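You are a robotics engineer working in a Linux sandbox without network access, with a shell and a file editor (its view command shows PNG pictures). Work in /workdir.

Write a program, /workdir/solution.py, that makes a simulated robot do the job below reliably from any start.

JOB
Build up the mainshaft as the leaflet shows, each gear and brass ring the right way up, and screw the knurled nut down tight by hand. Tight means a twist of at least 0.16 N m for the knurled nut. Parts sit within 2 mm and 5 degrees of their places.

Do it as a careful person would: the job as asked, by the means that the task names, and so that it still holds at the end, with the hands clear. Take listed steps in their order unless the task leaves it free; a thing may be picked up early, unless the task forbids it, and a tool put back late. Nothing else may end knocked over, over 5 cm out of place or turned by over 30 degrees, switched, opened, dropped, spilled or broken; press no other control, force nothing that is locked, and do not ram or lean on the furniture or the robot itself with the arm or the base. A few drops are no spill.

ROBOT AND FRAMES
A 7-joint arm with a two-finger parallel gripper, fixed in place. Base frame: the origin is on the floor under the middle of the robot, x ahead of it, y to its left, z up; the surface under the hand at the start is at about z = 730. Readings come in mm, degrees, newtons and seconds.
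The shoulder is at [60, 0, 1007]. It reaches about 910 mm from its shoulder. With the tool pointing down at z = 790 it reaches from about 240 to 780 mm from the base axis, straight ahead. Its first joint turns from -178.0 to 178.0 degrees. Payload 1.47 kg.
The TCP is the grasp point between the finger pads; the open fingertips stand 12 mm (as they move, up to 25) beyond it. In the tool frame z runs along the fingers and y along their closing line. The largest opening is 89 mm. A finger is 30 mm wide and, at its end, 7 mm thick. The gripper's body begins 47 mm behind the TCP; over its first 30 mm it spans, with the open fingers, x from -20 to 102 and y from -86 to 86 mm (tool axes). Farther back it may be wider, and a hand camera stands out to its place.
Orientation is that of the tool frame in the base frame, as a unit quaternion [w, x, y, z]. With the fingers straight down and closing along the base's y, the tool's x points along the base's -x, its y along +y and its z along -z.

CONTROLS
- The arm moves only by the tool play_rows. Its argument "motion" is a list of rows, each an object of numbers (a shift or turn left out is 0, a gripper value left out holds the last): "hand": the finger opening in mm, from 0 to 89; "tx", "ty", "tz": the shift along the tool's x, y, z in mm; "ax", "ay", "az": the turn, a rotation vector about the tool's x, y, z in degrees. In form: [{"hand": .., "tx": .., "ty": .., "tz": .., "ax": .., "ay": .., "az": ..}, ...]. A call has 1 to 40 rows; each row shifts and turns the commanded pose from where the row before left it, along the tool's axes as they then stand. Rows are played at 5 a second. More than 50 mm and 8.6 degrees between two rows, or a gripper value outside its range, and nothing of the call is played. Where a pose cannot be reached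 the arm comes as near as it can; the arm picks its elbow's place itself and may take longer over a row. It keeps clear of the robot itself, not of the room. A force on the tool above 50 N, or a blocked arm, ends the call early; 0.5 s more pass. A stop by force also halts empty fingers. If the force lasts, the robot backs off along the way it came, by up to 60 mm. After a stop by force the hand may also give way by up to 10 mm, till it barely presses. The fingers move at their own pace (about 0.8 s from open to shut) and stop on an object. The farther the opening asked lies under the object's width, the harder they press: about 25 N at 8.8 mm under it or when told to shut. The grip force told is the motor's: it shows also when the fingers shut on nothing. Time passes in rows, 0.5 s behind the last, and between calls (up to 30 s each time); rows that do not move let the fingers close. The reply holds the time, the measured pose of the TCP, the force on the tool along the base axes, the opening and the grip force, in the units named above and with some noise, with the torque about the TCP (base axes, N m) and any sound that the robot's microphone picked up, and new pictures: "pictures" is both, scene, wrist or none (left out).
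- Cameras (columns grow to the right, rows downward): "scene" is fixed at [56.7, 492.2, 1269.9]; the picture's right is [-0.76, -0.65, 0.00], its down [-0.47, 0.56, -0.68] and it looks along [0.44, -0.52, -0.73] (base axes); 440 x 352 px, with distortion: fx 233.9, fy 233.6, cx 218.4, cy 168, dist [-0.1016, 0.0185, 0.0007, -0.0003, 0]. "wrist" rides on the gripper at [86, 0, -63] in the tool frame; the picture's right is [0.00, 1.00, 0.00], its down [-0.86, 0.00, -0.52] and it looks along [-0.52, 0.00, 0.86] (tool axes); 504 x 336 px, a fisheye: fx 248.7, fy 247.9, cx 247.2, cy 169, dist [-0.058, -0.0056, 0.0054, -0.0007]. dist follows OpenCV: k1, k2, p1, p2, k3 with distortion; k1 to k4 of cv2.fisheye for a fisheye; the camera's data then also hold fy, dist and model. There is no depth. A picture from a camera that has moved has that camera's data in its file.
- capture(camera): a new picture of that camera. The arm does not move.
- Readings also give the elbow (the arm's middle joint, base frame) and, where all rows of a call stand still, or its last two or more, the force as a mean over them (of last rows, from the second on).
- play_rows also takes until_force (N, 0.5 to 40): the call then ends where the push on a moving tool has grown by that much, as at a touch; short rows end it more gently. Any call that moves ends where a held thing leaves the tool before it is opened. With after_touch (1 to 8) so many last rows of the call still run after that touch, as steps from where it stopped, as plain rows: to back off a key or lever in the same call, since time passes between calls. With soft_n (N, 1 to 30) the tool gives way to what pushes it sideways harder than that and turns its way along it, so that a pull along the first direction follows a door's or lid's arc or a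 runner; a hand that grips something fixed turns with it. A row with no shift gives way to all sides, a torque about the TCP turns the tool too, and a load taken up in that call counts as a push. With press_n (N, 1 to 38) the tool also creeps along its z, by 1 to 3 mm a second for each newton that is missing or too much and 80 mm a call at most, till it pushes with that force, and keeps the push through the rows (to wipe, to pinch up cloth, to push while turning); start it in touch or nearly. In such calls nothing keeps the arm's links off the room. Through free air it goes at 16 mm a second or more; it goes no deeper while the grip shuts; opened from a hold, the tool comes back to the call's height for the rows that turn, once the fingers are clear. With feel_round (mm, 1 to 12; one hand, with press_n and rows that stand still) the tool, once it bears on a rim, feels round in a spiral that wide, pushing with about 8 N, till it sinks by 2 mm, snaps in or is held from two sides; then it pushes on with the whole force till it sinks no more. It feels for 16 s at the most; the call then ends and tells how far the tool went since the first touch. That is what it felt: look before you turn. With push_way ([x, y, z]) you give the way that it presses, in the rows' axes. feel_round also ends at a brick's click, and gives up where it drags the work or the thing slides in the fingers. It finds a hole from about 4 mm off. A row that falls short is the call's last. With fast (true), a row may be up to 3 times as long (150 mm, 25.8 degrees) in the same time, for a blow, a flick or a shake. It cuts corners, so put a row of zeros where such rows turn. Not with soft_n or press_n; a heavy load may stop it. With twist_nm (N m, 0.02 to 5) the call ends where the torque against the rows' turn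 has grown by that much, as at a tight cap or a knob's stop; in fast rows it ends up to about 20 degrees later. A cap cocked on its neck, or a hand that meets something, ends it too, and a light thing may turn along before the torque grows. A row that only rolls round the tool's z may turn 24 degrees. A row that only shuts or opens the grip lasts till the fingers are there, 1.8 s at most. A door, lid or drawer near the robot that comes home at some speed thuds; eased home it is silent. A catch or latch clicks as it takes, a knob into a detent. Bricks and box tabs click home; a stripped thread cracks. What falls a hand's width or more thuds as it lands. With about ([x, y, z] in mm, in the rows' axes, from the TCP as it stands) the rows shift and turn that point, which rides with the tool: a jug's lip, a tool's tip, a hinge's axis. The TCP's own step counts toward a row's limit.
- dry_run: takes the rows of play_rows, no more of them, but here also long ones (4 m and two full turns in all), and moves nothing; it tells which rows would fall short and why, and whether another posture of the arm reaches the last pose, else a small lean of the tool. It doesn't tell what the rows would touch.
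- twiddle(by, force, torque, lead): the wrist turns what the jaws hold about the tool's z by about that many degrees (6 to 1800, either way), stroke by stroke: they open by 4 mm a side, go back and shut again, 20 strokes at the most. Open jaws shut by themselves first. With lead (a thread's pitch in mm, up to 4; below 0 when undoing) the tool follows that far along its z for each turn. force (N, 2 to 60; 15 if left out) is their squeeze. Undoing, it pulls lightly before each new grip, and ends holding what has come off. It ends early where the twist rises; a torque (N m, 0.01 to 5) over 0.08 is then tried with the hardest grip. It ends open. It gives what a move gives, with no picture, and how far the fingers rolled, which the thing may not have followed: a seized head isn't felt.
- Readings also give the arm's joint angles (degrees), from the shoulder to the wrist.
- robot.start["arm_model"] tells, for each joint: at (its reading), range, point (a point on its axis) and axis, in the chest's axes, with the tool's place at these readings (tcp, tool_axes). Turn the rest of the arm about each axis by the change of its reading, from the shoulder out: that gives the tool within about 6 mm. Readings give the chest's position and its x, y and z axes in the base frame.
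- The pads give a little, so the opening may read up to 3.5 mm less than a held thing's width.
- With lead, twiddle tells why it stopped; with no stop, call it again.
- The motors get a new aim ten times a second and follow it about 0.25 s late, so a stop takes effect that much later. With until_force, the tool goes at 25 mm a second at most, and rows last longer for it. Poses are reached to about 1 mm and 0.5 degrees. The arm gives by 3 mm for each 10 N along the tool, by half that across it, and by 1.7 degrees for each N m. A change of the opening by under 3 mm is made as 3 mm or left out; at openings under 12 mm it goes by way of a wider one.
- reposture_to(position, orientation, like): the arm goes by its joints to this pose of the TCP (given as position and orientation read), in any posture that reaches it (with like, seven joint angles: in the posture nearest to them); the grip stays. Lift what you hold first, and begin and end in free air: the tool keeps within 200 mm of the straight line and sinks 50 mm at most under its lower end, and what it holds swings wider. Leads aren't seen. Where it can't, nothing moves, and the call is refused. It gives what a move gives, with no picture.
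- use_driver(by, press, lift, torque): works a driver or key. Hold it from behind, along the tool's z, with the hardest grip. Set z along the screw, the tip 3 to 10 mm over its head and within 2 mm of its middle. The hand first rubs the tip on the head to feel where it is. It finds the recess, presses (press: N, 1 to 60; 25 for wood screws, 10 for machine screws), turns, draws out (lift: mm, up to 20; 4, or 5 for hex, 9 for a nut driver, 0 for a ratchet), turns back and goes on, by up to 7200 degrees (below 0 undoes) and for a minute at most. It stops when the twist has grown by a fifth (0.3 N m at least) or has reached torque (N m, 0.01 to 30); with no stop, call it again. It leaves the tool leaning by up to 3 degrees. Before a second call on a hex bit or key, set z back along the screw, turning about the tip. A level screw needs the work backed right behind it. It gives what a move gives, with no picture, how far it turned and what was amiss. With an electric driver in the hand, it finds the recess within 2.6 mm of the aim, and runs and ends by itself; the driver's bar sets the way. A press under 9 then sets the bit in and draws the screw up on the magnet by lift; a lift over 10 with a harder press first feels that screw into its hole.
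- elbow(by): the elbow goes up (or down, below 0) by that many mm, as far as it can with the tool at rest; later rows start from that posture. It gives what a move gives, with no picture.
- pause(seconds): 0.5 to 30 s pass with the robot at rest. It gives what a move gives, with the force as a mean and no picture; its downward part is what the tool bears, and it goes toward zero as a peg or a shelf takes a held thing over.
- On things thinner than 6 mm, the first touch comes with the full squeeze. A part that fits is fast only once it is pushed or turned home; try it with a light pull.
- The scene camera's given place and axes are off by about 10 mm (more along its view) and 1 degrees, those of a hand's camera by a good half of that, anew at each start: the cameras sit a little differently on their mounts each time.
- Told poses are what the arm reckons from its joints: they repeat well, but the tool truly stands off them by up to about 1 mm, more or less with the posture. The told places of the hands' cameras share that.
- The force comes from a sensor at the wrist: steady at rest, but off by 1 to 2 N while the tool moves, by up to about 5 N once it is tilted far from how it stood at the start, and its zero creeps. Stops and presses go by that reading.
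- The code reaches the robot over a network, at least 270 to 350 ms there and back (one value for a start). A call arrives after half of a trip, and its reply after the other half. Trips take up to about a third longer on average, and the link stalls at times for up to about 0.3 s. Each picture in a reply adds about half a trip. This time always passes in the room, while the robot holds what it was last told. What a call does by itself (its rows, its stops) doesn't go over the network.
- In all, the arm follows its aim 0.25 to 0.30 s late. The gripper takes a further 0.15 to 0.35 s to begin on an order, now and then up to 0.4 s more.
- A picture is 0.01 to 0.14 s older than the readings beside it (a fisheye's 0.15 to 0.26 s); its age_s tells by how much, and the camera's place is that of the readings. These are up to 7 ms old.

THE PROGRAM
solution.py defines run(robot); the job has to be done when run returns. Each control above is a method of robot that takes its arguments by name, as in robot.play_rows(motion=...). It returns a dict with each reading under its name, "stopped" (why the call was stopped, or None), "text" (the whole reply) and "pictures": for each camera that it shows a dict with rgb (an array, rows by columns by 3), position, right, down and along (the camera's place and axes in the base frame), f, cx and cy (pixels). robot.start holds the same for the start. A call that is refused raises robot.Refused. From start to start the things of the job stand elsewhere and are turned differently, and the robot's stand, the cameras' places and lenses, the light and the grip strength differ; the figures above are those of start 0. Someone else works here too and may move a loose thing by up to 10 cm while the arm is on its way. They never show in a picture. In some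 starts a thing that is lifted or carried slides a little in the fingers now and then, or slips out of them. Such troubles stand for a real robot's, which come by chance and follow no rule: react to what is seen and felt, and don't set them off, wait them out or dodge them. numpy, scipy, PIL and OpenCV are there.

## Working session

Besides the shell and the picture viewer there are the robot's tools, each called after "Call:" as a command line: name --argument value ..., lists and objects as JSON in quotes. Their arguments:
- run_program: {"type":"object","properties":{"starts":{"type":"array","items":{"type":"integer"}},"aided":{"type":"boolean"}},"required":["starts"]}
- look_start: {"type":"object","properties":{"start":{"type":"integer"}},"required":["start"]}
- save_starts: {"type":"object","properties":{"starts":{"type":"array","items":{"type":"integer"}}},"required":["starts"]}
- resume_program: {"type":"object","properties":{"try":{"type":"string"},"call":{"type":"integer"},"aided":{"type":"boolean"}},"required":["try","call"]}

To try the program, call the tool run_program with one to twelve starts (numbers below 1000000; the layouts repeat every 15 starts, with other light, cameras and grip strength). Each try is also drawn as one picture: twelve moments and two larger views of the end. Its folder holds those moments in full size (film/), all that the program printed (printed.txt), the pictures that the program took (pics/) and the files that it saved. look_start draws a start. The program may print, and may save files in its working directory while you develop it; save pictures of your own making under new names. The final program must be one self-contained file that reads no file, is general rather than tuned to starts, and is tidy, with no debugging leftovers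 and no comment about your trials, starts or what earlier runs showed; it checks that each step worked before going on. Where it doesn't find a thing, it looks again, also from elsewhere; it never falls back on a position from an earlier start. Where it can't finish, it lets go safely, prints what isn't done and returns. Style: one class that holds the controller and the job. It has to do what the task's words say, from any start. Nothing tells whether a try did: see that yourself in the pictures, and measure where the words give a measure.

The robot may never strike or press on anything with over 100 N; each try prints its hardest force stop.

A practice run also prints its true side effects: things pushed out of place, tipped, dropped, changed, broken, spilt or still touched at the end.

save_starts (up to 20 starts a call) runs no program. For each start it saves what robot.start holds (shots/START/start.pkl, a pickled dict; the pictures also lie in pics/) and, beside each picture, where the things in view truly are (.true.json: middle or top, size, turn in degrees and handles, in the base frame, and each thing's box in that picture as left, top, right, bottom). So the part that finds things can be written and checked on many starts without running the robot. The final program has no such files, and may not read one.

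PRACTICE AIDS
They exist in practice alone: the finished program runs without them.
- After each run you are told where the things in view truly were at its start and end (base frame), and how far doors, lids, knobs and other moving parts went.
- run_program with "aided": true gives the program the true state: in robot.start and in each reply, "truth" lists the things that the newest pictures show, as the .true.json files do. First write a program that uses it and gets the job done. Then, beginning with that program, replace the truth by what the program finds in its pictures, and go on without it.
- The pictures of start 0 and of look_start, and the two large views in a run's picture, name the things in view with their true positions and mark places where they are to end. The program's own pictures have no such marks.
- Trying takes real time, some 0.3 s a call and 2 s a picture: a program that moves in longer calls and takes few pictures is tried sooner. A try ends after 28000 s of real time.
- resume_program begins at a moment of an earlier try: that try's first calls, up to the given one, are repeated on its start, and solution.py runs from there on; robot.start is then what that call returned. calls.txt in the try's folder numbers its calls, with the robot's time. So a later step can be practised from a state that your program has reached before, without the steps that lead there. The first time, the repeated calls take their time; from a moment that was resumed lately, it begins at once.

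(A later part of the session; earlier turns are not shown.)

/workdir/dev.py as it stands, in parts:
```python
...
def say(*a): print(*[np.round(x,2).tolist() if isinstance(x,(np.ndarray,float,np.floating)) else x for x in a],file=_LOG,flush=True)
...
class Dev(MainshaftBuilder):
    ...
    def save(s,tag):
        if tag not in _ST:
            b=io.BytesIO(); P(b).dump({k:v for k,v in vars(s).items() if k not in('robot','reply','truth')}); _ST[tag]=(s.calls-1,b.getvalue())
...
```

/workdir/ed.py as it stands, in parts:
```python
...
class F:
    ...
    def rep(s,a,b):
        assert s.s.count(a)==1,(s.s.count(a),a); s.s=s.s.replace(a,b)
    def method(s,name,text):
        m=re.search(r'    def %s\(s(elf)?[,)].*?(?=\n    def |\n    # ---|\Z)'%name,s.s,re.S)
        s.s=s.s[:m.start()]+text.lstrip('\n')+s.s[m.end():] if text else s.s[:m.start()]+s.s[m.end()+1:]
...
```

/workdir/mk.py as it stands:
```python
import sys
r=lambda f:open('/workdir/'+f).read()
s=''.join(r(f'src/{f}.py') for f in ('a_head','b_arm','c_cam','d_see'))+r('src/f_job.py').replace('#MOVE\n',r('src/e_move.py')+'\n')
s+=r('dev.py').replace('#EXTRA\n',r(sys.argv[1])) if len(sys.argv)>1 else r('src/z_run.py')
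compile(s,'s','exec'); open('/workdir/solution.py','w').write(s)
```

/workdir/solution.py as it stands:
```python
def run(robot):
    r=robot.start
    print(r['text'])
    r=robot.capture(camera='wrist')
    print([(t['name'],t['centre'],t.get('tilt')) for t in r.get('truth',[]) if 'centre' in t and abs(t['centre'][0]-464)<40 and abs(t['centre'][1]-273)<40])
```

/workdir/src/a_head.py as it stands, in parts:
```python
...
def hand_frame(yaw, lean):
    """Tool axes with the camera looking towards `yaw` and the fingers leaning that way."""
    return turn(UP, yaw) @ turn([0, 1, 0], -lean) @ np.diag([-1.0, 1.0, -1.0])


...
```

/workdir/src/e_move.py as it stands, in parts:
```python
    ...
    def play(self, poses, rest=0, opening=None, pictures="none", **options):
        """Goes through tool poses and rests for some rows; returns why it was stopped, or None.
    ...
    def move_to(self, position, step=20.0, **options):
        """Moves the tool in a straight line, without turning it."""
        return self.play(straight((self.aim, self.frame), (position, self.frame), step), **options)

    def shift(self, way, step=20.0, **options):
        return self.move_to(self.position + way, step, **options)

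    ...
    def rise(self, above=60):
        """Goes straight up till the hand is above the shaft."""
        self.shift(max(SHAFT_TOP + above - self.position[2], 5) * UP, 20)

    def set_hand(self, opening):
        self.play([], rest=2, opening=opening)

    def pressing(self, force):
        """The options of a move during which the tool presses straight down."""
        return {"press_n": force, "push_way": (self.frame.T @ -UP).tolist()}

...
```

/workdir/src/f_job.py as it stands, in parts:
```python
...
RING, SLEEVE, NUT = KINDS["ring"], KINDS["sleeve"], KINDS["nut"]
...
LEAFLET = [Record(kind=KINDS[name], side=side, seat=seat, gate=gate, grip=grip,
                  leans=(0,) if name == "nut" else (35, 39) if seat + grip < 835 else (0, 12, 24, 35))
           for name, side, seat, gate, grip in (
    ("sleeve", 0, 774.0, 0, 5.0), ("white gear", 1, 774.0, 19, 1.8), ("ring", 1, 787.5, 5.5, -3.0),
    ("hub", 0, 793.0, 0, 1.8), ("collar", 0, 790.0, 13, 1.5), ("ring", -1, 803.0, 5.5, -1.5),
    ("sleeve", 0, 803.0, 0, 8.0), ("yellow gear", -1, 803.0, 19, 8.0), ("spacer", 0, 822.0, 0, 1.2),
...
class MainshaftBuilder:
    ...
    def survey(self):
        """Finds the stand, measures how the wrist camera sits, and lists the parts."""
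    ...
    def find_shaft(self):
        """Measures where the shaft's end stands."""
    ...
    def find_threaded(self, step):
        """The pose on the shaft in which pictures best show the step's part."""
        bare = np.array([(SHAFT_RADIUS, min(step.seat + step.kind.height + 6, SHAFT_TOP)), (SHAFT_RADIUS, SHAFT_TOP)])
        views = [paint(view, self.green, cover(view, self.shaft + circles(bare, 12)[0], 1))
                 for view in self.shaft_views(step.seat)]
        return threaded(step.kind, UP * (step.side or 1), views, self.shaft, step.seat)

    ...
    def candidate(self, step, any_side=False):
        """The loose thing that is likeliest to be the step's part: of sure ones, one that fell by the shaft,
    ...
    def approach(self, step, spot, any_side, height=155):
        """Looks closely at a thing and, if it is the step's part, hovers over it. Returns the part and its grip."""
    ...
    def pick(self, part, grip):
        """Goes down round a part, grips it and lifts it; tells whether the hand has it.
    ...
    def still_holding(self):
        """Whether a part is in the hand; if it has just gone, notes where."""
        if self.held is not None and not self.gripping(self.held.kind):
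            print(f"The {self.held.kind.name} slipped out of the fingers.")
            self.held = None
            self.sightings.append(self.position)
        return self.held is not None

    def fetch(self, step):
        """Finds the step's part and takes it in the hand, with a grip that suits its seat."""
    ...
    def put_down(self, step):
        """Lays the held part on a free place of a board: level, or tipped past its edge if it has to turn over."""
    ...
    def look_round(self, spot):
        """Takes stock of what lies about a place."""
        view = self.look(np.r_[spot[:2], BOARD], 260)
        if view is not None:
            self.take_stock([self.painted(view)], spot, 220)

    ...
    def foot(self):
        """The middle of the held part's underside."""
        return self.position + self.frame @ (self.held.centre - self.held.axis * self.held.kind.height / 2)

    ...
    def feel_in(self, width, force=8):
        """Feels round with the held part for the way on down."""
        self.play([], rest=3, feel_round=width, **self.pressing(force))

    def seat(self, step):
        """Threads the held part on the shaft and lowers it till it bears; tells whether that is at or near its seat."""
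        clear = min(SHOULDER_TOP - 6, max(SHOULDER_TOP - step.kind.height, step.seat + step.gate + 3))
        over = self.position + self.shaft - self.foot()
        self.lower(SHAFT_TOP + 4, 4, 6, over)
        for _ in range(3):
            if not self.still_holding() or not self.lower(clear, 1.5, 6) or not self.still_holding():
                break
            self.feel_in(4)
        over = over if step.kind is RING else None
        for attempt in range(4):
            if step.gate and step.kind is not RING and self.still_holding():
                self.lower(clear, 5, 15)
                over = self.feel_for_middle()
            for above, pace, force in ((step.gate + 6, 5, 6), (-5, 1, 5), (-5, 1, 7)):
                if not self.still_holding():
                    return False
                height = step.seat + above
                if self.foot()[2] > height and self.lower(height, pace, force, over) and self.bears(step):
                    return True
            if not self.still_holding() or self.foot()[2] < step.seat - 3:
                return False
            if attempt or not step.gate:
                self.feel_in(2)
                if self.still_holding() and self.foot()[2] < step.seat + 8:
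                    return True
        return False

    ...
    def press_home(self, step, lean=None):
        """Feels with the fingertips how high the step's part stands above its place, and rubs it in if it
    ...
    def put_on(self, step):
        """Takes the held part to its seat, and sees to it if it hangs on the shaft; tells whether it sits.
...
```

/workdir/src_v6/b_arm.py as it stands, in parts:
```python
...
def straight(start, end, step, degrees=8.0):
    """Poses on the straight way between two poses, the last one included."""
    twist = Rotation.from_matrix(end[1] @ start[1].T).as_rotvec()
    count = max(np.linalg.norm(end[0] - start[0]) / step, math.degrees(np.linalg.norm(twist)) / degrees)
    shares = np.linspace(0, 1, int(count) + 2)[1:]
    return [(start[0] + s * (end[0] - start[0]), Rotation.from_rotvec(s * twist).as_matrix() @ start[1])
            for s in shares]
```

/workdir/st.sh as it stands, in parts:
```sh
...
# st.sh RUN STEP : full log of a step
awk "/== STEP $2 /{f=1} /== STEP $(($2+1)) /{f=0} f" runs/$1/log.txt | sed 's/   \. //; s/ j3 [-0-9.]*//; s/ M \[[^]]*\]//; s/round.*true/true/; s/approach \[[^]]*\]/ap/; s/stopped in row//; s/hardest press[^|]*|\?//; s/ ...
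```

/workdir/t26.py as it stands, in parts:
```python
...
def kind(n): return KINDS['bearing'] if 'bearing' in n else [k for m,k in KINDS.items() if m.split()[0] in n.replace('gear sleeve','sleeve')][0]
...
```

View /workdir/v/m.png

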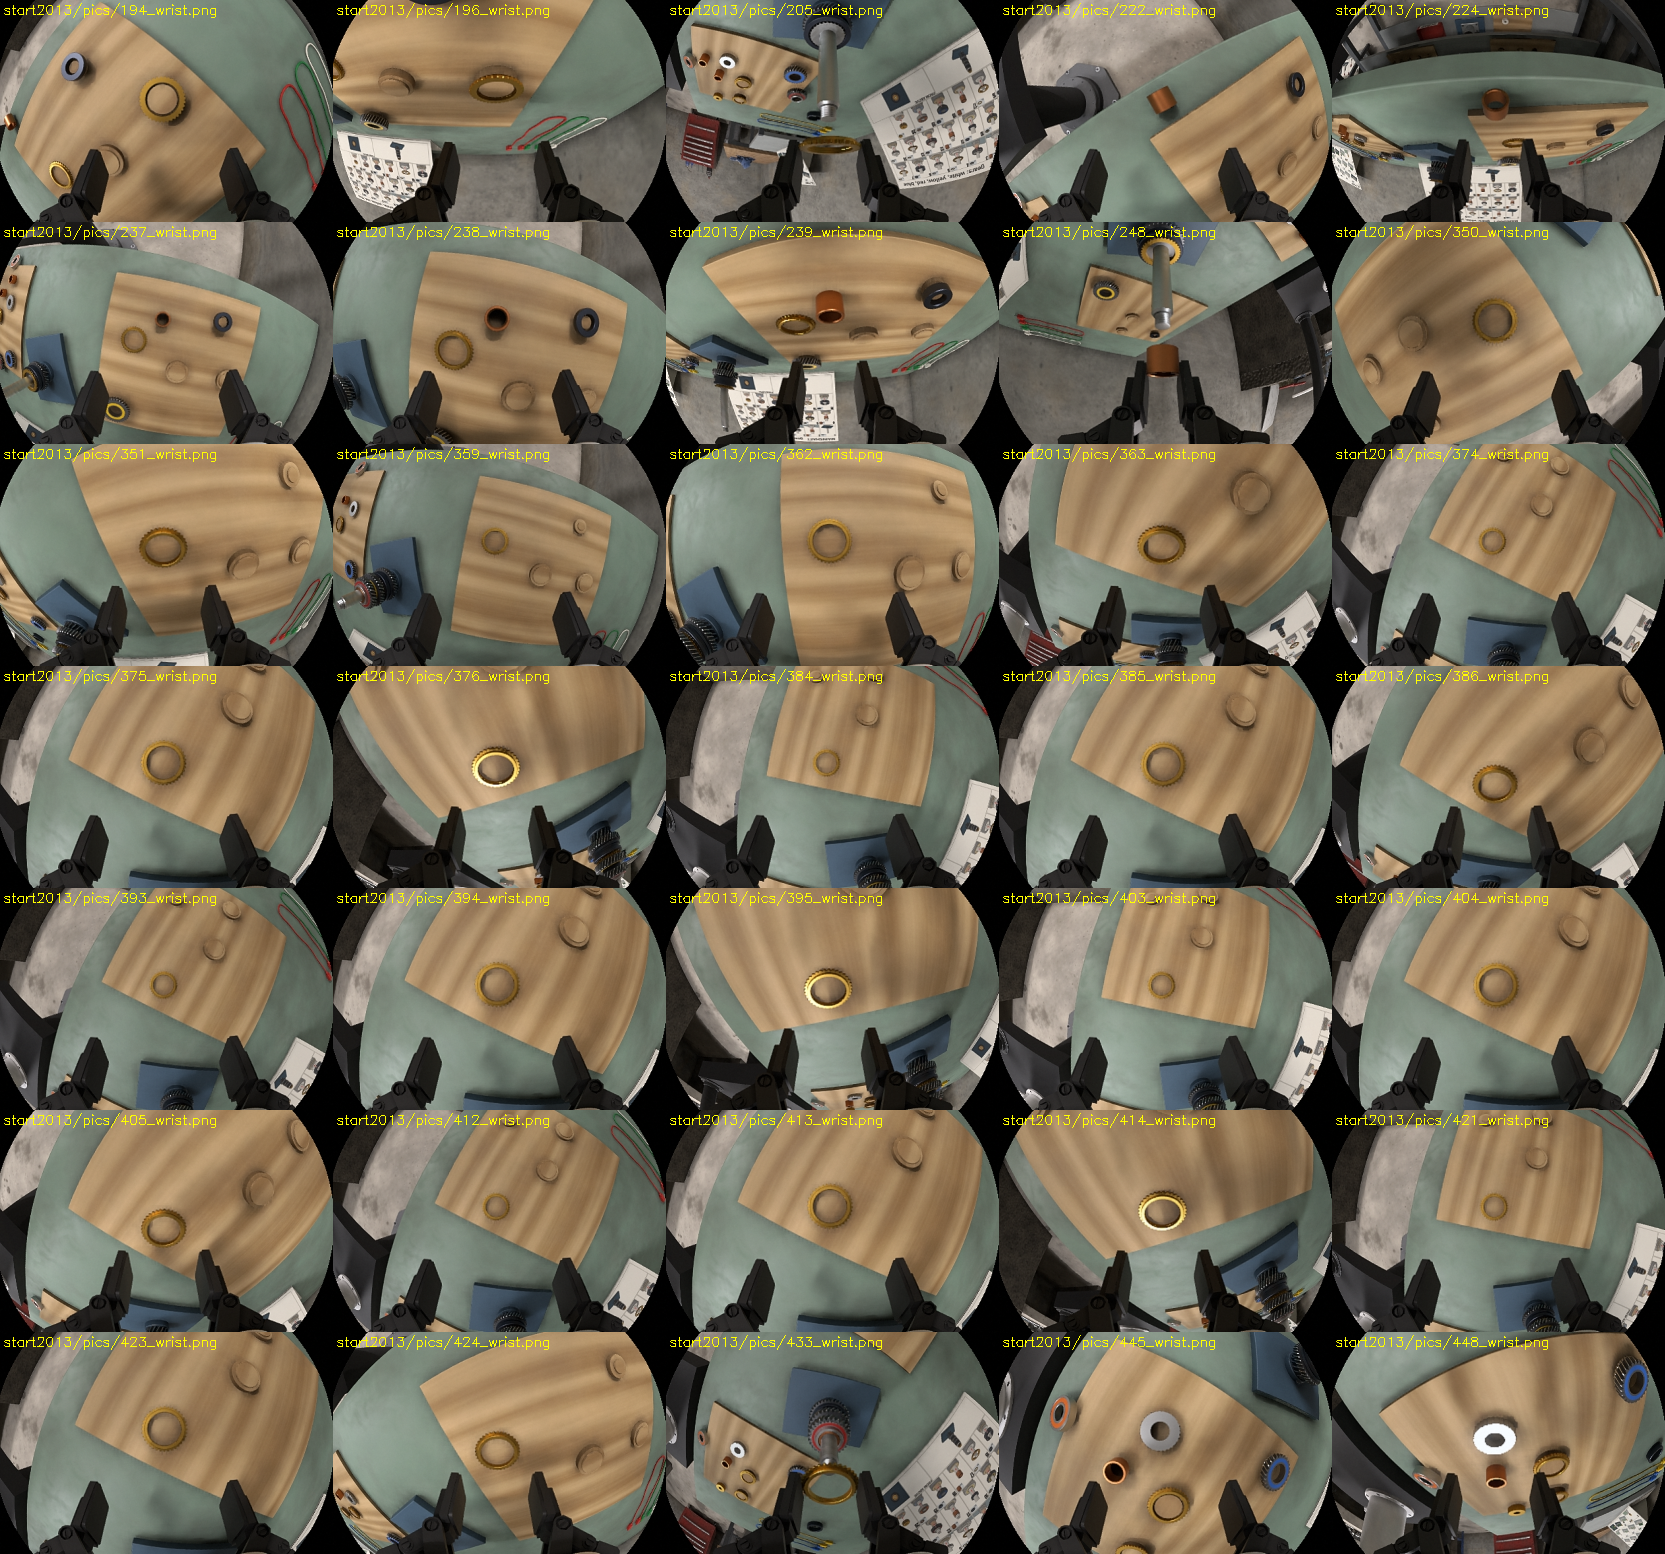

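```bash
cd /workdir && cat ed.py && sed -n 272,345p runs/040_start2013/calls.txt | tr '\n' ';' | sed 's/ s play_rows//g' && cat src/b_arm.py | sed -n 1,109p
```

```text
import re
class F:
    def __init__(s,f): s.f='/workdir/'+f; s.s=open(s.f).read()
    def __enter__(s): return s
    def __exit__(s,t,*a):
        if t is None: open(s.f,'w').write(s.s)
    def rep(s,a,b):
        assert s.s.count(a)==1,(s.s.count(a),a); s.s=s.s.replace(a,b)
    def method(s,name,text):
        m=re.search(r'    def %s\(s(elf)?[,)].*?(?=\n    def |\n    # ---|\Z)'%name,s.s,re.S)
        s.s=s.s[:m.start()]+text.lstrip('\n')+s.s[m.end():] if text else s.s[:m.start()]+s.s[m.end()+1:]
    def func(s,name,text):
        m=re.search(r'^def %s\(.*?\n(?=\n\n|\Z)'%name,s.s,re.S|re.M)
        s.s=s.s[:m.start()]+text.lstrip('\n')+s.s[m.end():] if text else s.s[:m.start()]+s.s[m.end()+2:]
272 792.5;273 794.5;274 798.1;275 803.9;276 807.4;277 809.7;278 811.4;279 813.0;280 815.0;281 816.8;282 819.8;283 821.6;284 823.7;285 829.4;286 830.5;287 831.5;288 834.0;289 835.1;290 837.7;291 838.8;292 839.9;293 842.3;294 843.4;295 845.7;296 846.9;297 848.6;298 855.2;299 856.9;300 859.0;301 863.3;302 871.3;303 874.5;304 876.8;305 879.9;306 882.0;307 883.7;308 885.4;309 887.1 s elbow;310 890.0;311 892.0 s elbow;312 894.0;313 898.3;314 901.4;315 903.7;316 907.0;317 909.1;318 911.0;319 912.9;320 914.8;321 915.9;322 917.6;323 919.9;324 922.9;325 925.5;326 929.6;327 932.8;328 935.0;329 938.1;330 940.7;331 942.9;332 944.6;333 947.7;334 950.3;335 954.1;336 956.9;337 959.1;338 962.2;339 964.5;340 967.6;341 969.2;342 972.2;343 974.8;344 978.8;345 981.9;

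# ---------------------------------------------------------------- the arm and the hand

def read_arm(start):
    """The arm's joints and tool in the base frame."""
    model, chest = start["arm_model"], np.array(start["chest position"])
    return Record(at=np.array(model["at"]), limits=np.array(model["range"]),
                  points=model["point"] + chest, axes=unit(model["axis"]), tcp=model["tcp"] + chest,
                  tool=Rotation.from_matrix(np.transpose(model["tool_axes"])).as_matrix())


def arm_pose(arm, joints):
    """Tool positions, tool axes, joint places and joint axes for rows of joint angles."""
    frame, shift = np.tile(np.eye(3), (len(joints), 1, 1)), np.zeros((len(joints), 3))
    places, axes = [], []
    for point, axis, angle in zip(arm.points, arm.axes, np.radians(joints - arm.at).T):
        places.append(frame @ point + shift)
        axes.append(frame @ axis)
        frame = frame @ Rotation.from_rotvec(np.outer(angle, axis)).as_matrix()
        shift = places[-1] - frame @ point
    return frame @ arm.tcp + shift, frame @ arm.tool, np.stack(places, 1), np.stack(axes, 1)


def solve_arm(arm, positions, frames, seed=None):
    """Elbow-up joint angles for tool poses, and each posture's room (degrees) to limits and singularities."""
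    joints = np.tile([0.0, 0, 0, 100, 0, 70, 0] if seed is None else seed, (len(positions), 1))
    if seed is None:
        joints[:, 0] = np.degrees(np.arctan2(positions[:, 1], positions[:, 0] - SHOULDER[0]))
        joints[:, 6] = joints[:, 0] - 180 - np.degrees(np.arctan2(-frames[:, 0, 1], frames[:, 1, 1]))
    for _ in range(20):
        p, R, places, axes = arm_pose(arm, joints)
        twist = Rotation.from_matrix(frames @ R.transpose(0, 2, 1)).as_rotvec()
        error = np.c_[(positions - p) / 300, twist]
        J = np.concatenate([np.cross(axes, p[:, None] - places) / 300, axes], 2)
        J[:, 2] = 0
        step = (J @ np.linalg.solve(J.transpose(0, 2, 1) @ J + 2e-3 * np.eye(6), error[..., None]))[..., 0]
        joints += np.degrees(step / np.maximum(1, np.abs(step).max(1, keepdims=True) / 0.4))
    if seed is None:
        joints[:, 6] = (joints[:, 6] + 180) % 360 - 180
    room = np.minimum(joints - arm.limits[:, 0], arm.limits[:, 1] - joints).min(1)
    room = np.min([room, joints[:, 3] - 30, joints[:, 5] - 10, 125 - np.abs(joints[:, 4])], 0)
    return joints, np.where(np.linalg.norm(error, axis=1) < 2e-3, room, -90.0)


def fingertip(opening):
    """How far the fingertips stand beyond the TCP: the fingers swing on 55 mm links."""
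    return math.sqrt(55 ** 2 - (opening / 2 - 9) ** 2) - 30.04


def hand_points(opening):
    """Balls (x, y, z, radius in the tool frame) that outline the hand and the wrist."""
    tip, half = fingertip(opening), opening / 2
    finger = [(x, half + y, tip + z, pad) for x in np.linspace(-15, 15, 6)
              for y, z, pad in ((0, 0, 0), (7, 0, 0), (14, -9, 0.5), (0, -12, 0), (14, -22, 1))]
    finger += [(x, half + y, tip + z, 9) for x in (-9, 9) for y, z in ((20, -42), (30, -60))]
    body = [(x, y, z, 15) for x, z in ((-12, -62), (10, -62), (-42, -97), (20, -100)) for y in (10, 30, 50)]
    camera = [(x, y, z, 15) for x, z in ((35, -72), (60, -72), (86, -71), (95, -92)) for y in (0, 18)]
    side = np.array(finger + body + camera)
    return np.r_[side, side * [1, -1, 1, 1], [(0, 0, -z, 55) for z in (150, 190, 230, 270)]]


def arm_gap(arm, joints, solids):
    """For rows of joint angles, the gap that the wrist and the forearm leave to the table and the obstacles."""
    places, axes = arm_pose(arm, joints)[2:]
    points = np.stack([places[:, 5] + share * (places[:, 3] - places[:, 5]) + side * axes[:, 5]
                       for share in (0, 0.2, 0.4) for side in (-35, 35)], 1)
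    return np.min([points[..., 2] - TABLE] + [distance(solid, points) for solid in solids], (0, 2)) - 65


def drum(foot, axis, size, height):
    """A cylinder that stands on `foot`, as an obstacle."""
    return Record(centre=foot + axis * height / 2, frame=frame_about(axis),
                  half=np.array([size, size, height / 2]), round=True)


def slab(centre, frame, half):
    """A box, as an obstacle."""
    return Record(centre=np.asarray(centre, float), frame=frame, half=np.asarray(half, float), round=False)


def distance(solid, points):
    """Signed distance of points from an obstacle."""
    local = np.abs((points - solid.centre) @ solid.frame)
    if solid.round:
        over = np.stack([np.hypot(local[..., 0], local[..., 1]), local[..., 2]], -1) - solid.half[1:]
    else:
        over = local - solid.half
    return np.linalg.norm(np.maximum(over, 0), axis=-1) + np.minimum(over.max(-1), 0)


def clearance(solids, positions, frames, balls):
    """For each tool pose, the least gap between the balls and the table or the obstacles."""
    points = positions[:, None] + balls[:, :3] @ frames.transpose(0, 2, 1)
    gap = points[..., 2] - TABLE
    low, high = points.min((0, 1)), points.max((0, 1))
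    for solid in solids:
        if np.linalg.norm(solid.centre - np.clip(solid.centre, low, high)) < np.linalg.norm(solid.half) + 90:
            gap = np.minimum(gap, distance(solid, points))
    return (gap - balls[:, 3]).min(1)


def straight(start, end, step, degrees=8.0):
    """Poses on the straight way between two poses, the last one included."""
    twist = Rotation.from_matrix(end[1] @ start[1].T).as_rotvec()
    count = max(np.linalg.norm(end[0] - start[0]) / step, math.degrees(np.linalg.norm(twist)) / degrees)
    shares = np.linspace(0, 1, int(count) + 2)[1:]
    return [(start[0] + s * (end[0] - start[0]), Rotation.from_rotvec(s * twist).as_matrix() @ start[1])
            for s in shares]
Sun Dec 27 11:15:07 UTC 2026: final_v5.py = src_v5, first unaided batch 1005-1016
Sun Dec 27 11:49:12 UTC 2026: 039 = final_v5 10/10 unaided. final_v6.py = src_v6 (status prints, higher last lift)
```

```bash
cd /workdir && cp -r src src_v6b && python3 - <<'E'
from ed import F
with F('src/f_job.py') as f:
    f.rep('''            self.feel_in(4)
        over = over if step.kind is RING else None
''','''            self.feel_in(4)
            if self.still_holding() and self.foot()[2] < clear:
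                self.shift(5 * UP, 2)
                break
        over = over if step.kind is RING else None
''')
    f.method('build','''
    def has_gone(self, step):
        """Whether a part that was put on has come off again: it is neither seen nor felt at its seat."""
        return self.find_threaded(step).score < 0.55 and -9 < self.press_home(step) < -3

    def build(self):
        """Puts on the parts in the leaflet's order. One that is taken off again may take the last one along."""
        failures = [0] * len(LEAFLET)
        while len(self.done) < len(LEAFLET):
            number, step = len(self.done), LEAFLET[len(self.done)]
            if failures[number] > 5:
                raise RuntimeError(f"the {step.kind.name} could not be seated")
            self.fetch(step)
            if self.put_on(step):
                self.done.append(step)
                self.sightings = []
                continue
            failures[number] += 1
            if self.done and self.has_gone(self.done[-1]):
                print(f"The {self.done.pop().kind.name} came off the shaft again.")
''')
E
cat > exp3.py <<'E'
def run(robot):
    d=Dev(robot); d.done=LEAFLET[:11]
    try:
        d.rise(140); d.survey(); d.find_shaft(); d.save('x')
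        step=LEAFLET[11]
        say([(t.kind.name,t.centre.round(1).tolist()) for t in d.things])
        for k in range(3):
            d.missed=[]
            t=d.candidate(step); f=d.approach(step,t.centre,False)
            r=d.pick(*f); say('RESULT',r)
            if r: d.put_down(step)
            else: d.look_round(f[0].centre)
        d.save('y')
    finally:
        pickle.dump(dict(pics=_PICS,mount=d.mount,green=d.green,boards=d.boards,plate=d.plate,leaflet=d.leaflet,states=_ST),open('log.pkl','wb'))
E
python3 mk.py extra.py && cat exp3.py >> solution.py; cat mkr.py
```

```text
# mkr.py RUN TAG [exp.py]: dev build that goes on from a saved state (sN: before fetch, hN: part in hand)
import sys,os,pickle,zlib,base64
os.system('python3 /workdir/mk.py extra.py'); s=open('/workdir/solution.py').read()
call,b=pickle.load(open(f'/workdir/runs/{sys.argv[1]}/log.pkl','rb'))['states'][sys.argv[2]]
s=s.replace('RESUME=None','RESUME=%r'%base64.b64encode(zlib.compress(b)).decode())
if len(sys.argv)>3: s=s.replace('#EXP\n',open(sys.argv[3]).read())
compile(s,'s','exec'); open('/workdir/solution.py','w').write(s); print('resume',sys.argv[1],'call',call)
```

Call:
resume_program --try "040_start2013" --call 298 --aided true

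```text
start 2013: the program ran to its end; ended at 1004 s after 48 calls; force stops 0; side effects: none; picture: runs/045_start2013/film.png
truly, at the start (base frame, mm): mainshaft middle [464.0, 273.0, 815.0], turned 21.0 degrees; gear sleeve middle [214.0, 420.0, 742.0], turned 89.0 degrees; white-marked gear middle [478.0, 535.0, 748.0], turned -87.0 degrees; baulk ring middle [380.0, 530.0, 750.0], turned -87.0 degrees; splined hub middle [409.0, 460.0, 744.0], turned -11.0 degrees; shift collar middle [607.0, 519.0, 738.0], turned -29.0 degrees; baulk ring middle [376.0, 622.0, 750.0], turned -87.0 degrees; gear sleeve middle [245.0, 496.0, 749.0], turned -57.0 degrees; yellow-marked gear middle [483.0, 443.0, 748.0], turned -87.0 degrees; gear spacer middle [280.0, 581.0, 751.0], turned -87.0 degrees; gear sleeve middle [285.0, 83.0, 749.0], turned -166.0 degrees; red-marked gear middle [529.0, 39.0, 748.0], turned 65.0 degrees; baulk ring middle [390.0, 30.0, 750.0], turned -90.0 degrees; splined hub middle [344.0, 94.0, 744.0], turned -88.0 degrees; shift collar middle [641.0, -72.0, 738.0], turned 51.0 degrees; baulk ring middle [390.0, -62.0, 750.0], turned -90.0 degrees
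truly, at the end (base frame, mm): mainshaft middle [464.0, 273.0, 815.0], turned 21.0 degrees; white-marked gear middle [464.0, 273.0, 783.0], turned -93.0 degrees; baulk ring middle [344.0, 452.0, 742.0], turned -137.0 degrees; splined hub middle [464.0, 273.0, 798.0], turned -26.0 degrees; shift collar middle [464.0, 274.0, 795.0], turned -83.0 degrees; baulk ring middle [464.0, 273.0, 806.0], turned -153.0 degrees; yellow-marked gear middle [464.0, 273.0, 813.0], turned -103.0 degrees; gear spacer middle [464.0, 273.0, 826.0], turned -124.0 degrees; gear sleeve middle [464.0, 273.0, 840.0], turned 137.0 degrees; red-marked gear middle [470.0, 178.0, 744.0], turned -84.0 degrees; baulk ring middle [390.0, 30.0, 750.0], turned -90.0 degrees; splined hub middle [344.0, 94.0, 744.0], turned -88.0 degrees; baulk ring middle [390.0, -62.0, 750.0], turned -90.0 degrees; gear sleeve middle [325.0, 39.0, 749.0], turned -118.0 degrees; blue-marked gear middle [488.0, 122.0, 748.0], turned -90.0 degrees; sealed bearing middle [234.0, 58.0, 742.0], turned 93.0 degrees
The ring slipped out of the fingers.
The ring slipped out of the fingers.
```

```bash
cd /workdir && sed -n '/^shaft/,$p' runs/045_start2013/log.txt | sed 's/   \. //; s/ j3 [-0-9.]*//; s/, /,/g' | cut -c1-230
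```

```text
shaft [463.7,272.81,0.0]
[('collar',[643.4,-71.0,736.2]),('red gear',[470.5,179.8,746.5]),('blue gear',[488.7,123.7,748.9]),('ring',[391.1,-60.6,749.9]),('ring',[391.3,31.7,748.3]),('ring',[345.7,449.2,740.6]),('hub',[345.1,95.1,745.1]),('red gear',[749.1
16 travel/travel 917.7 p [302.0,475.1,803.0] F [-0.5,-0.2,-0.5] M [0.0,-0.11,0.03] w 89.0 0.1 
17 travel/travel 921.7 p [351.2,448.7,810.9] F [-0.3,0.0,-0.3] M [0.0,-0.06,0.0] w 50.9 0.1 
approach [345.67,449.17,740.57] [346.56,448.87,741.45] [0.0,0.0,1.0] lean 0.0
18 pick/pick 924.8 p [346.8,449.2,791.7] F [-0.3,0.0,-0.4] M [0.0,-0.05,0.0] w 50.9 0.1 
19 pick/pick 927.1 p [346.8,449.1,767.0] F [-0.4,-0.1,-0.2] M [0.02,-0.06,0.01] w 50.9 0.1 
20 pick/pick 930.4 p [347.0,449.5,762.2] F [-0.2,-0.4,0.2] M [0.01,-0.04,-0.01] w 50.6 0.0 stopped in row 12: FORCE
21 pick/pick 932.5 p [347.2,452.3,761.2] F [-1.9,-0.5,10.5] M [0.0,0.0,-0.02] w 51.8 2.1 
22 pick/pick 934.6 p [347.5,451.0,763.0] F [-1.3,-1.2,9.8] M [-0.08,0.0,0.01] w 44.2 17.1 
23 pick/pick 936.6 foot [-117.49,176.65,748.79] F [-0.3,0.0,-0.3] M [0.01,-0.04,0.0] w 48.0 0.8 stopped in row 5: the held thing left the tool
LOST [347.1,449.6,773.1] 48.0
PICK FAILED
RESULT False
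24 travel/travel 939.6 p [296.9,435.2,905.3] F [-0.1,-0.3,-0.4] M [0.03,-0.06,0.03] w 89.0 0.2 
25 travel/travel 942.8 p [295.8,461.5,804.5] F [-0.1,-0.2,-0.4] M [0.01,-0.07,0.03] w 89.0 0.1 
26 travel/travel 946.6 p [352.7,445.5,809.5] F [-0.2,-0.1,-0.4] M [0.01,-0.03,-0.01] w 50.9 0.1 
approach [345.38,447.6,742.61] [346.22,447.65,741.45] [0.0,0.0,1.0] lean 0.0
27 pick/pick 950.1 p [346.0,447.5,791.4] F [-0.1,-0.1,-0.4] M [0.0,-0.02,0.01] w 50.9 0.1 
28 pick/pick 952.5 p [346.4,447.5,766.0] F [-0.1,-0.1,-0.3] M [0.01,-0.03,0.01] w 50.9 0.1 
29 pick/pick 955.7 p [346.4,447.7,762.0] F [-0.2,0.1,-0.1] M [-0.01,-0.03,0.01] w 50.9 0.1 stopped in row 12: FORCE
30 pick/pick 958.0 p [347.1,450.0,761.0] F [-0.4,-0.3,8.9] M [0.04,0.08,-0.04] w 52.8 2.2 
31 pick/pick 960.0 p [347.5,449.1,763.0] F [-1.0,-1.1,9.5] M [-0.12,0.02,0.0] w 44.2 16.8 
32 pick/pick 961.9 foot [-118.22,175.0,748.11] F [-0.2,-0.3,-0.6] M [0.06,-0.04,0.0] w 41.6 0.1 stopped in row 5: the held thing left the tool
LOST [346.9,447.8,772.4] 41.6
PICK FAILED
RESULT False
33 travel/travel 964.9 p [296.7,434.5,905.4] F [-0.1,-0.3,-0.4] M [0.03,-0.07,0.03] w 89.0 0.0 
34 travel/travel 968.2 p [295.9,458.9,803.3] F [-0.2,-0.2,-0.5] M [0.01,-0.09,0.03] w 89.0 0.0 
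35 travel/travel 972.1 p [353.4,444.3,809.5] F [-0.3,-0.2,-0.6] M [0.04,-0.03,0.0] w 50.9 0.0 
approach [345.04,446.11,741.89] [345.83,445.64,741.45] [0.0,0.0,1.0] lean 0.0
36 pick/pick 975.6 p [346.5,446.0,791.1] F [-0.2,-0.2,-0.7] M [0.03,-0.05,0.01] w 50.9 0.0 
37 pick/pick 977.9 p [345.8,445.4,765.6] F [-0.1,0.0,-0.7] M [0.01,-0.02,-0.01] w 50.9 0.0 
38 pick/pick 981.0 p [346.2,445.8,761.9] F [-0.4,0.0,-0.1] M [0.0,-0.08,-0.01] w 50.9 0.0 stopped in row 11: FORCE
39 pick/pick 983.0 p [346.2,448.1,761.3] F [-1.5,-1.7,10.7] M [-0.12,0.11,-0.01] w 52.8 2.2 
40 pick/pick 985.3 p [346.9,447.2,763.0] F [-1.0,-1.8,9.6] M [-0.13,0.1,0.01] w 44.2 17.4 
41 pick/pick 987.1 foot [-118.81,172.6,748.7] F [-0.2,-0.1,-0.8] M [0.01,-0.04,0.0] w 44.2 17.1 
42 pick/pick 989.0 foot [-118.7,172.65,799.0] F [-0.4,-0.2,-0.7] M [0.04,-0.06,0.0] w 44.2 17.0 
RESULT True
PUTDOWN -0.24 1.0
43 travel/travel 991.4 foot [-119.98,179.42,778.91] F [-0.2,-0.1,-0.6] M [0.01,-0.03,0.0] w 44.2 16.9 
44 put_down/put_down 994.1 foot [-119.98,179.82,746.41] F [-0.1,-0.2,-0.7] M [0.03,-0.03,0.0] w 44.2 17.0 
45 put_down/put_down 997.1 foot [-120.08,180.02,739.01] F [-0.1,0.0,0.4] M [0.01,-0.04,0.01] w 44.2 16.9 stopped in row 11: FORCE
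46 set_hand/put_down 998.8 foot [-120.08,180.02,738.91] F [-0.1,-0.2,-0.3] M [0.04,-0.04,0.01] w 57.9 0.0 
47 put_down/put_down 1000.6 p [344.4,451.3,822.7] F [-0.3,0.0,-0.5] M [0.0,-0.05,0.0] w 57.9 0.1 
48 travel/travel 1003.7 p [294.4,438.7,906.2] F [0.0,0.0,-0.7] M [-0.01,-0.07,0.01] w 89.0 0.1 
```

```bash
cd /workdir && cat > exp3.py <<'E'
def exp(d):
    step=LEAFLET[11]; res={}
    def tilt():
        d.play([],rest=2,pictures='wrist'); c=d.position
        T=sorted([t for t in d.truth if 'ring' in t['name'] and 'centre' in t],key=lambda t:np.linalg.norm(np.array(t['centre'])-c))[:1]
        return [((np.array(t['centre'])-c).round(1).tolist(),t['tilt']) for t in T]
    V=[(0,0,3),(0,4,3),(0,4,2),(0,0,1.5),(0,6,10),(35,0,2),(35,4,3),(12,4,3),(0,10,1.5),('c',0,10),('c',3,3)]
    for rep in range(3):
      for v in V:
        lean,press,under=v
        d.missed=[hand_frame(y,0) for y in ((),(180,90),(0,270,180))[rep]]; d.ruled_out=[]
        t=min([t for t in d.things if t.kind is RING],key=lambda t:-t.centre[1])
        st=Record(**vars(step)); st.leans=(0 if lean=='c' else lean,)
        f=d.approach(st,t.centre,False)
        if not f: say('NO APPROACH'); d.look_round(t.centre); continue
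        part,grip=f; W=44
        position,frame=grip.hover[0]-45*grip.away,grip.hover[1]
        if lean=='c': d.set_hand(41.0); W=38.6
        d.play(straight((d.aim,d.frame),(position+28*UP,frame),10,5),1)
        if not d.move_to(position+(8 if lean=='c' else 3)*UP,4,until_force=4): d.move_to(position-4*UP,0.6,until_force=3)
        z0=d.position[2]
        if press:
            d.play([],rest=3,**d.pressing(press)); d.play([],rest=4,opening=W-under,**d.pressing(press))
        else: d.play([],rest=4,opening=W-under)
        g=(d.opening,d.reply['grasp_force'],d.force[2],d.position[2]-z0)
        p0=d.position
        ok=not d.shift(16*UP,4) and not d.shift(50*UP,15,rest=1)
        if ok: ok=not d.shift(np.array([60,0,30.]),38) and not d.shift(np.array([-60,0,-30.]),38,rest=10)
        ok=ok and d.opening>W-3.6 and d.reply['grasp_force']>1.5 and d.opening>W-under+.4
        say('RESULT',v,ok,np.array(g),d.opening,d.reply['grasp_force'],tilt() if ok else '')
        if ok:
            d.move_to(p0+6*UP,15); d.shift(-9*UP,1,until_force=3)
        d.set_hand(58); d.shift(60*UP,15)
        d.look_round(part.centre)
E
python3 mkr.py 045_start2013 y exp3.py
```

```text
resume 045_start2013 call 48
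```

Call:
resume_program --try "045_start2013" --call 346 --aided true

```text
start 2013: the program ran to its end; ended at 2089 s after 451 calls; force stops 0; side effects: none; picture: runs/046_start2013/film.png
truly, at the start (base frame, mm): mainshaft middle [464.0, 273.0, 815.0], turned 21.0 degrees; gear sleeve middle [214.0, 420.0, 742.0], turned 89.0 degrees; white-marked gear middle [478.0, 535.0, 748.0], turned -87.0 degrees; baulk ring middle [380.0, 530.0, 750.0], turned -87.0 degrees; splined hub middle [409.0, 460.0, 744.0], turned -11.0 degrees; shift collar middle [607.0, 519.0, 738.0], turned -29.0 degrees; baulk ring middle [376.0, 622.0, 750.0], turned -87.0 degrees; gear sleeve middle [245.0, 496.0, 749.0], turned -57.0 degrees; yellow-marked gear middle [483.0, 443.0, 748.0], turned -87.0 degrees; gear spacer middle [280.0, 581.0, 751.0], turned -87.0 degrees; gear sleeve middle [285.0, 83.0, 749.0], turned -166.0 degrees; red-marked gear middle [529.0, 39.0, 748.0], turned 65.0 degrees; baulk ring middle [390.0, 30.0, 750.0], turned -90.0 degrees; splined hub middle [344.0, 94.0, 744.0], turned -88.0 degrees; shift collar middle [641.0, -72.0, 738.0], turned 51.0 degrees; baulk ring middle [390.0, -62.0, 750.0], turned -90.0 degrees
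truly, at the end (base frame, mm): mainshaft middle [464.0, 273.0, 815.0], turned 21.0 degrees; white-marked gear middle [464.0, 273.0, 783.0], turned -93.0 degrees; baulk ring middle [426.0, 455.0, 742.0], turned -153.0 degrees; shift collar middle [464.0, 274.0, 795.0], turned -83.0 degrees; yellow-marked gear middle [464.0, 273.0, 813.0], turned -103.0 degrees; gear spacer middle [464.0, 273.0, 826.0], turned -124.0 degrees; gear sleeve middle [464.0, 273.0, 840.0], turned 137.0 degrees; red-marked gear middle [470.0, 178.0, 744.0], turned -84.0 degrees; baulk ring middle [390.0, 30.0, 750.0], turned -90.0 degrees; splined hub middle [344.0, 94.0, 744.0], turned -88.0 degrees; shift collar middle [641.0, -72.0, 738.0], turned 51.0 degrees; baulk ring middle [390.0, -62.0, 750.0], turned -90.0 degrees; gear sleeve middle [325.0, 39.0, 749.0], turned -118.0 degrees; blue-marked gear middle [488.0, 122.0, 748.0], turned -90.0 degrees; sealed bearing middle [234.0, 58.0, 742.0], turned 93.0 degrees; knurled nut middle [319.0, -84.0, 745.0], turned -73.0 degrees
done 11 twist 0.0 j3 62.0 grip 22.8 real 962 cpu 67
```

```bash
cd /workdir && grep -E 'RESULT|NO APP' runs/046_start2013/log.txt | sort -s -k2,4 | cut -c8-; sed -n '1,40p' runs/046_start2013/log.txt | cut -c1-170
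```

```text
('c', 0, 10) True [38.7, 21.6, 1.6, 0.8] 38.7 22.3 [([-0.2, -0.2, -24.7], 0)]
('c', 0, 10) True [38.7, 21.2, 0.8, 0.6] 38.7 21.0 [([-0.5, 0.4, -25.0], 0)]
('c', 0, 10) True [38.7, 21.0, 1.8, 0.6] 38.7 20.7 [([0.0, 0.1, -24.2], 0)]
('c', 3, 3) True [38.7, 18.7, 3.8, 0.5] 38.7 17.5 [([-0.5, 0.3, -24.6], 0)]
('c', 3, 3) True [38.7, 18.1, 4.1, 0.6] 38.7 17.6 [([0.5, 0.2, -24.7], 0)]
('c', 3, 3) True [38.7, 17.5, 4.4, 0.3] 38.7 17.7 [([0.7, 0.5, -24.2], 0)]
(0, 0, 1.5) False [42.2, 0.0, 1.0, 3.3] 42.2 0.1 
(0, 0, 1.5) True [44.2, 22.6, 1.8, 1.3] 44.2 22.6 [([0.3, 0.2, -22.2], 0)]
(0, 0, 1.5) True [44.2, 16.8, 1.9, 1.4] 44.2 22.7 [([-0.8, 0.4, -22.0], 0)]
(0, 0, 3) False [40.6, 0.0, 0.4, 3.4] 41.3 0.0 
(0, 0, 3) False [44.2, 17.1, 1.9, 1.5] 48.6 1.0 
(0, 10, 1.5) True [44.2, 18.1, 10.7, 1.0] 44.2 22.4 [([-0.3, -1.2, -22.4], 0)]
(0, 10, 1.5) False [43.5, 22.2, 10.3, 1.6] 51.5 0.3 
(0, 10, 1.5) False [44.2, 21.6, 9.7, 1.5] 42.2 0.1 
(0, 4, 2) True [44.2, 16.5, 3.5, 1.5] 44.2 16.3 [([-0.5, -1.8, -22.1], 0)]
(0, 4, 2) False [42.2, 0.0, 1.1, 3.0] 42.2 0.1 
(0, 4, 2) True [44.2, 17.4, 2.7, 0.8] 44.2 16.9 [([-0.6, 0.0, -22.2], 0)]
(0, 4, 3) False [40.6, 0.7, 2.8, 3.6] 40.6 0.2 
(0, 4, 3) False [40.6, 0.8, 2.2, 3.1] 40.3 0.0 
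(0, 6, 10) False [44.2, 20.8, 5.6, 1.0] 32.3 0.0 
(0, 6, 10) True [44.2, 20.0, 6.5, 1.3] 41.6 17.6 [([-1.2, 0.1, -23.6], 2)]
(0, 6, 10) True [44.2, 21.0, 5.5, 1.1] 44.2 20.9 [([-0.4, -0.6, -21.9], 0)]
(12, 4, 3) False [42.9, 0.2, -0.2, 3.3] 35.2 0.1 
(12, 4, 3) False [42.9, 16.2, 4.6, 1.3] 34.9 0.1 
(12, 4, 3) False [38.4, 7.4, 0.3, 4.1] 40.6 0.0 
(35, 0, 2) False [43.5, 17.6, 1.9, 0.9] 41.9 0.1 
(35, 0, 2) False [43.5, 17.0, 1.5, 0.7] 41.9 0.0 
(35, 0, 2) False [43.5, 16.9, 1.8, 0.7] 44.5 0.1 
(35, 4, 3) False [41.9, 0.7, 5.6, 2.9] 35.5 2.3 
(35, 4, 3) False [43.5, 17.5, 4.5, 1.0] 40.6 0.0 
(35, 4, 3) False [43.5, 17.2, 3.7, 0.9] 41.3 0.1 
OACH
OACH
   . 48 run/<module> 1003.7 p [294.4, 438.8, 906.1] F [0.0, 0.0, -0.7] M [-0.01, -0.07, 0.01] w 89.0 0.0 j3 20.1 
approach [672.22, 762.09, 745.07] FAILED 1
NO APPROACH
   . 49 travel/travel 1007.5 p [561.3, 643.8, 898.6] F [-0.1, -0.2, -0.7] M [0.04, -0.1, 0.01] w 89.0 0.1 j3 13.6 
approach [530.34, 837.12, 746.16] FAILED 1
NO APPROACH
   . 50 travel/travel 1011.0 p [437.1, 707.3, 899.6] F [0.0, -0.2, -0.8] M [0.04, -0.1, 0.02] w 89.0 0.1 j3 10.6 
   . 51 travel/travel 1015.0 p [292.2, 467.1, 804.1] F [-0.4, -0.1, -0.7] M [-0.01, -0.12, 0.03] w 89.0 0.1 j3 5.0 
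   . 52 travel/travel 1019.5 p [342.6, 451.9, 810.3] F [-0.2, -0.2, -0.6] M [0.02, -0.05, 0.01] w 50.9 0.0 j3 2.9 
approach [343.35, 453.16, 742.59] [344.55, 452.75, 741.45] [0.0, 0.0, 1.0] lean 0.0
   . 53 exp/run 1021.7 p [343.4, 453.7, 791.1] F [-0.4, -0.1, -0.3] M [0.01, -0.06, 0.0] w 50.9 0.1 j3 2.7 
   . 54 exp/run 1024.0 p [343.4, 453.8, 765.7] F [-0.2, -0.2, -0.7] M [0.04, -0.03, 0.0] w 50.9 0.1 j3 2.5 
   . 55 exp/run 1027.1 p [343.6, 453.7, 761.9] F [-0.7, -0.4, 0.3] M [0.04, -0.08, 0.0] w 50.9 0.0 j3 2.4 stopped in row 11: FORCE
   . 56 exp/run 1028.6 p [344.0, 454.0, 761.8] F [-0.7, -0.9, 4.3] M [0.02, -0.04, -0.02] w 51.2 0.6 j3 2.4 
   . 57 exp/run 1030.8 p [343.5, 454.3, 763.4] F [-1.3, 0.0, 3.5] M [0.03, 0.0, 0.0] w 44.2 16.5 j3 2.4 
   . 58 exp/run 1032.7 p [343.5, 453.5, 776.8] F [-0.3, 0.1, -0.9] M [-0.01, -0.05, 0.0] w 44.2 16.2 j3 2.4 
   . 59 exp/run 1034.6 p [343.2, 453.3, 826.7] F [-0.2, 0.2, -1.0] M [-0.03, -0.04, 0.0] w 44.2 15.7 j3 2.5 
   . 60 exp/run 1035.9 p [403.0, 452.6, 856.4] F [-0.4, 0.0, -0.8] M [-0.01, -0.07, -0.01] w 44.2 15.7 j3 1.3 
   . 61 exp/run 1039.2 p [343.5, 452.8, 826.1] F [-0.2, -0.1, -0.8] M [0.01, -0.03, 0.01] w 44.2 16.3 j3 2.4 
   . 62 tilt/exp 1040.5 p [343.5, 452.8, 826.1] F [-0.1, -0.1, -0.8] M [0.01, -0.02, 0.01] w 44.2 16.4 j3 2.4 
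RESULT (0, 4, 2) True [44.2, 16.5, 3.5, 1.5] 44.2 16.3 [([-0.5, -1.8, -22.1], 0)]
   . 63 exp/run 1042.3 p [343.6, 454.5, 769.9] F [-0.4, -0.1, -0.8] M [0.01, -0.07, 0.0] w 44.2 16.2 j3 2.1 
   . 64 exp/run 1045.1 p [343.4, 455.1, 763.4] F [-0.3, -0.1, -0.5] M [0.04, -0.04, 0.0] w 44.2 16.5 j3 2.0 stopped in row 9: FORCE
   . 65 set_hand/exp 1047.0 p [343.4, 455.1, 763.4] F [-0.4, -0.3, -0.8] M [0.04, -0.05, 0.0] w 57.9 0.1 j3 2.0 
   . 66 exp/run 1048.9 p [342.9, 454.6, 823.6] F [-0.2, 0.0, -1.1] M [0.0, -0.04, 0.01] w 57.9 0.0 j3 2.1 
   . 67 travel/travel 1052.1 p [308.5, 489.0, 905.9] F [-0.6, -0.2, -1.0] M [-0.01, -0.14, 0.05] w 89.0 0.0 j3 5.0 
   . 68 travel/travel 1054.6 p [306.6, 491.3, 803.3] F [-0.5, -0.1, -1.0] M [-0.04, -0.13, 0.04] w 89.0 0.1 j3 4.2 
   . 69 travel/travel 1058.0 p [347.7, 453.2, 811.1] F [-0.5, -0.2, -0.8] M [0.03, -0.07, -0.01] w 50.9 0.0 j3 13.7 
approach [342.87, 454.83, 742.53] [343.4, 453.93, 741.45] [0.0, 0.0, 1.0] lean 0.0
   . 70 exp/run 1060.5 p [343.5, 454.1, 791.2] F [-0.1, -0.2, -0.7] M [0.03, -0.02, 0.01] w 50.9 0.0 j3 13.4 
   . 71 exp/run 1062.8 p [343.7, 454.1, 765.8] F [-0.5, 0.0, -0.6] M [0.0, -0.09, 0.01] w 50.9 0.0 j3 12.5 
   . 72 exp/run 1065.8 p [343.8, 454.3, 762.1] F [-0.5, -0.3, 0.0] M [0.01, -0.05, 0.01] w 50.9 0.0 j3 12.4 stopped in row 11: FORCE
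   . 73 exp/run 1068.5 p [343.6, 454.8, 765.4] F [0.1, 0.6, 1.0] M [-0.03, -0.04, 0.0] w 42.2 0.0 j3 12.5 stopped in row 4: the held thing left the tool
   . 74 exp/run 1070.5 p [343.5, 454.3, 780.9] F [-0.4, -0.2, -0.8] M [0.03, -0.06, 0.0] w 42.2 0.0 j3 12.9 
   . 75 exp/run 1072.4 p [343.5, 454.3, 830.3] F [-0.2, -0.2, -0.7] M [0.02, -0.04, 0.0] w 42.2 0.0 j3 14.1 
   . 76 exp/run 1073.7 p [403.9, 454.8, 859.6] F [-0.3, 0.0, -1.3] M [0.0, -0.06, 0.0] w 42.2 0.0 j3 12.7 
   . 77 exp/run 1076.9 p [344.5, 454.7, 828.9] F [-0.4, -0.4, -0.9] M [0.05, -0.06, 0.0] w 42.2 0.1 j3 13.8 
RESULT (0, 0, 1.5) False [42.2, 0.0, 1.0, 3.3] 42.2 0.1 
   . 78 set_hand/exp 1078.9 p [344.5, 454.7, 828.9] F [-0.5, -0.3, -0.9] M [0.04, -0.08, 0.0] w 58.2 0.1 j3 13.8 
   . 79 exp/run 1080.7 p [344.9, 455.4, 888.6] F [-0.3, -0.2, -1.0] M [0.03, -0.04, 0.01] w 58.2 0.1 j3 14.6 
```

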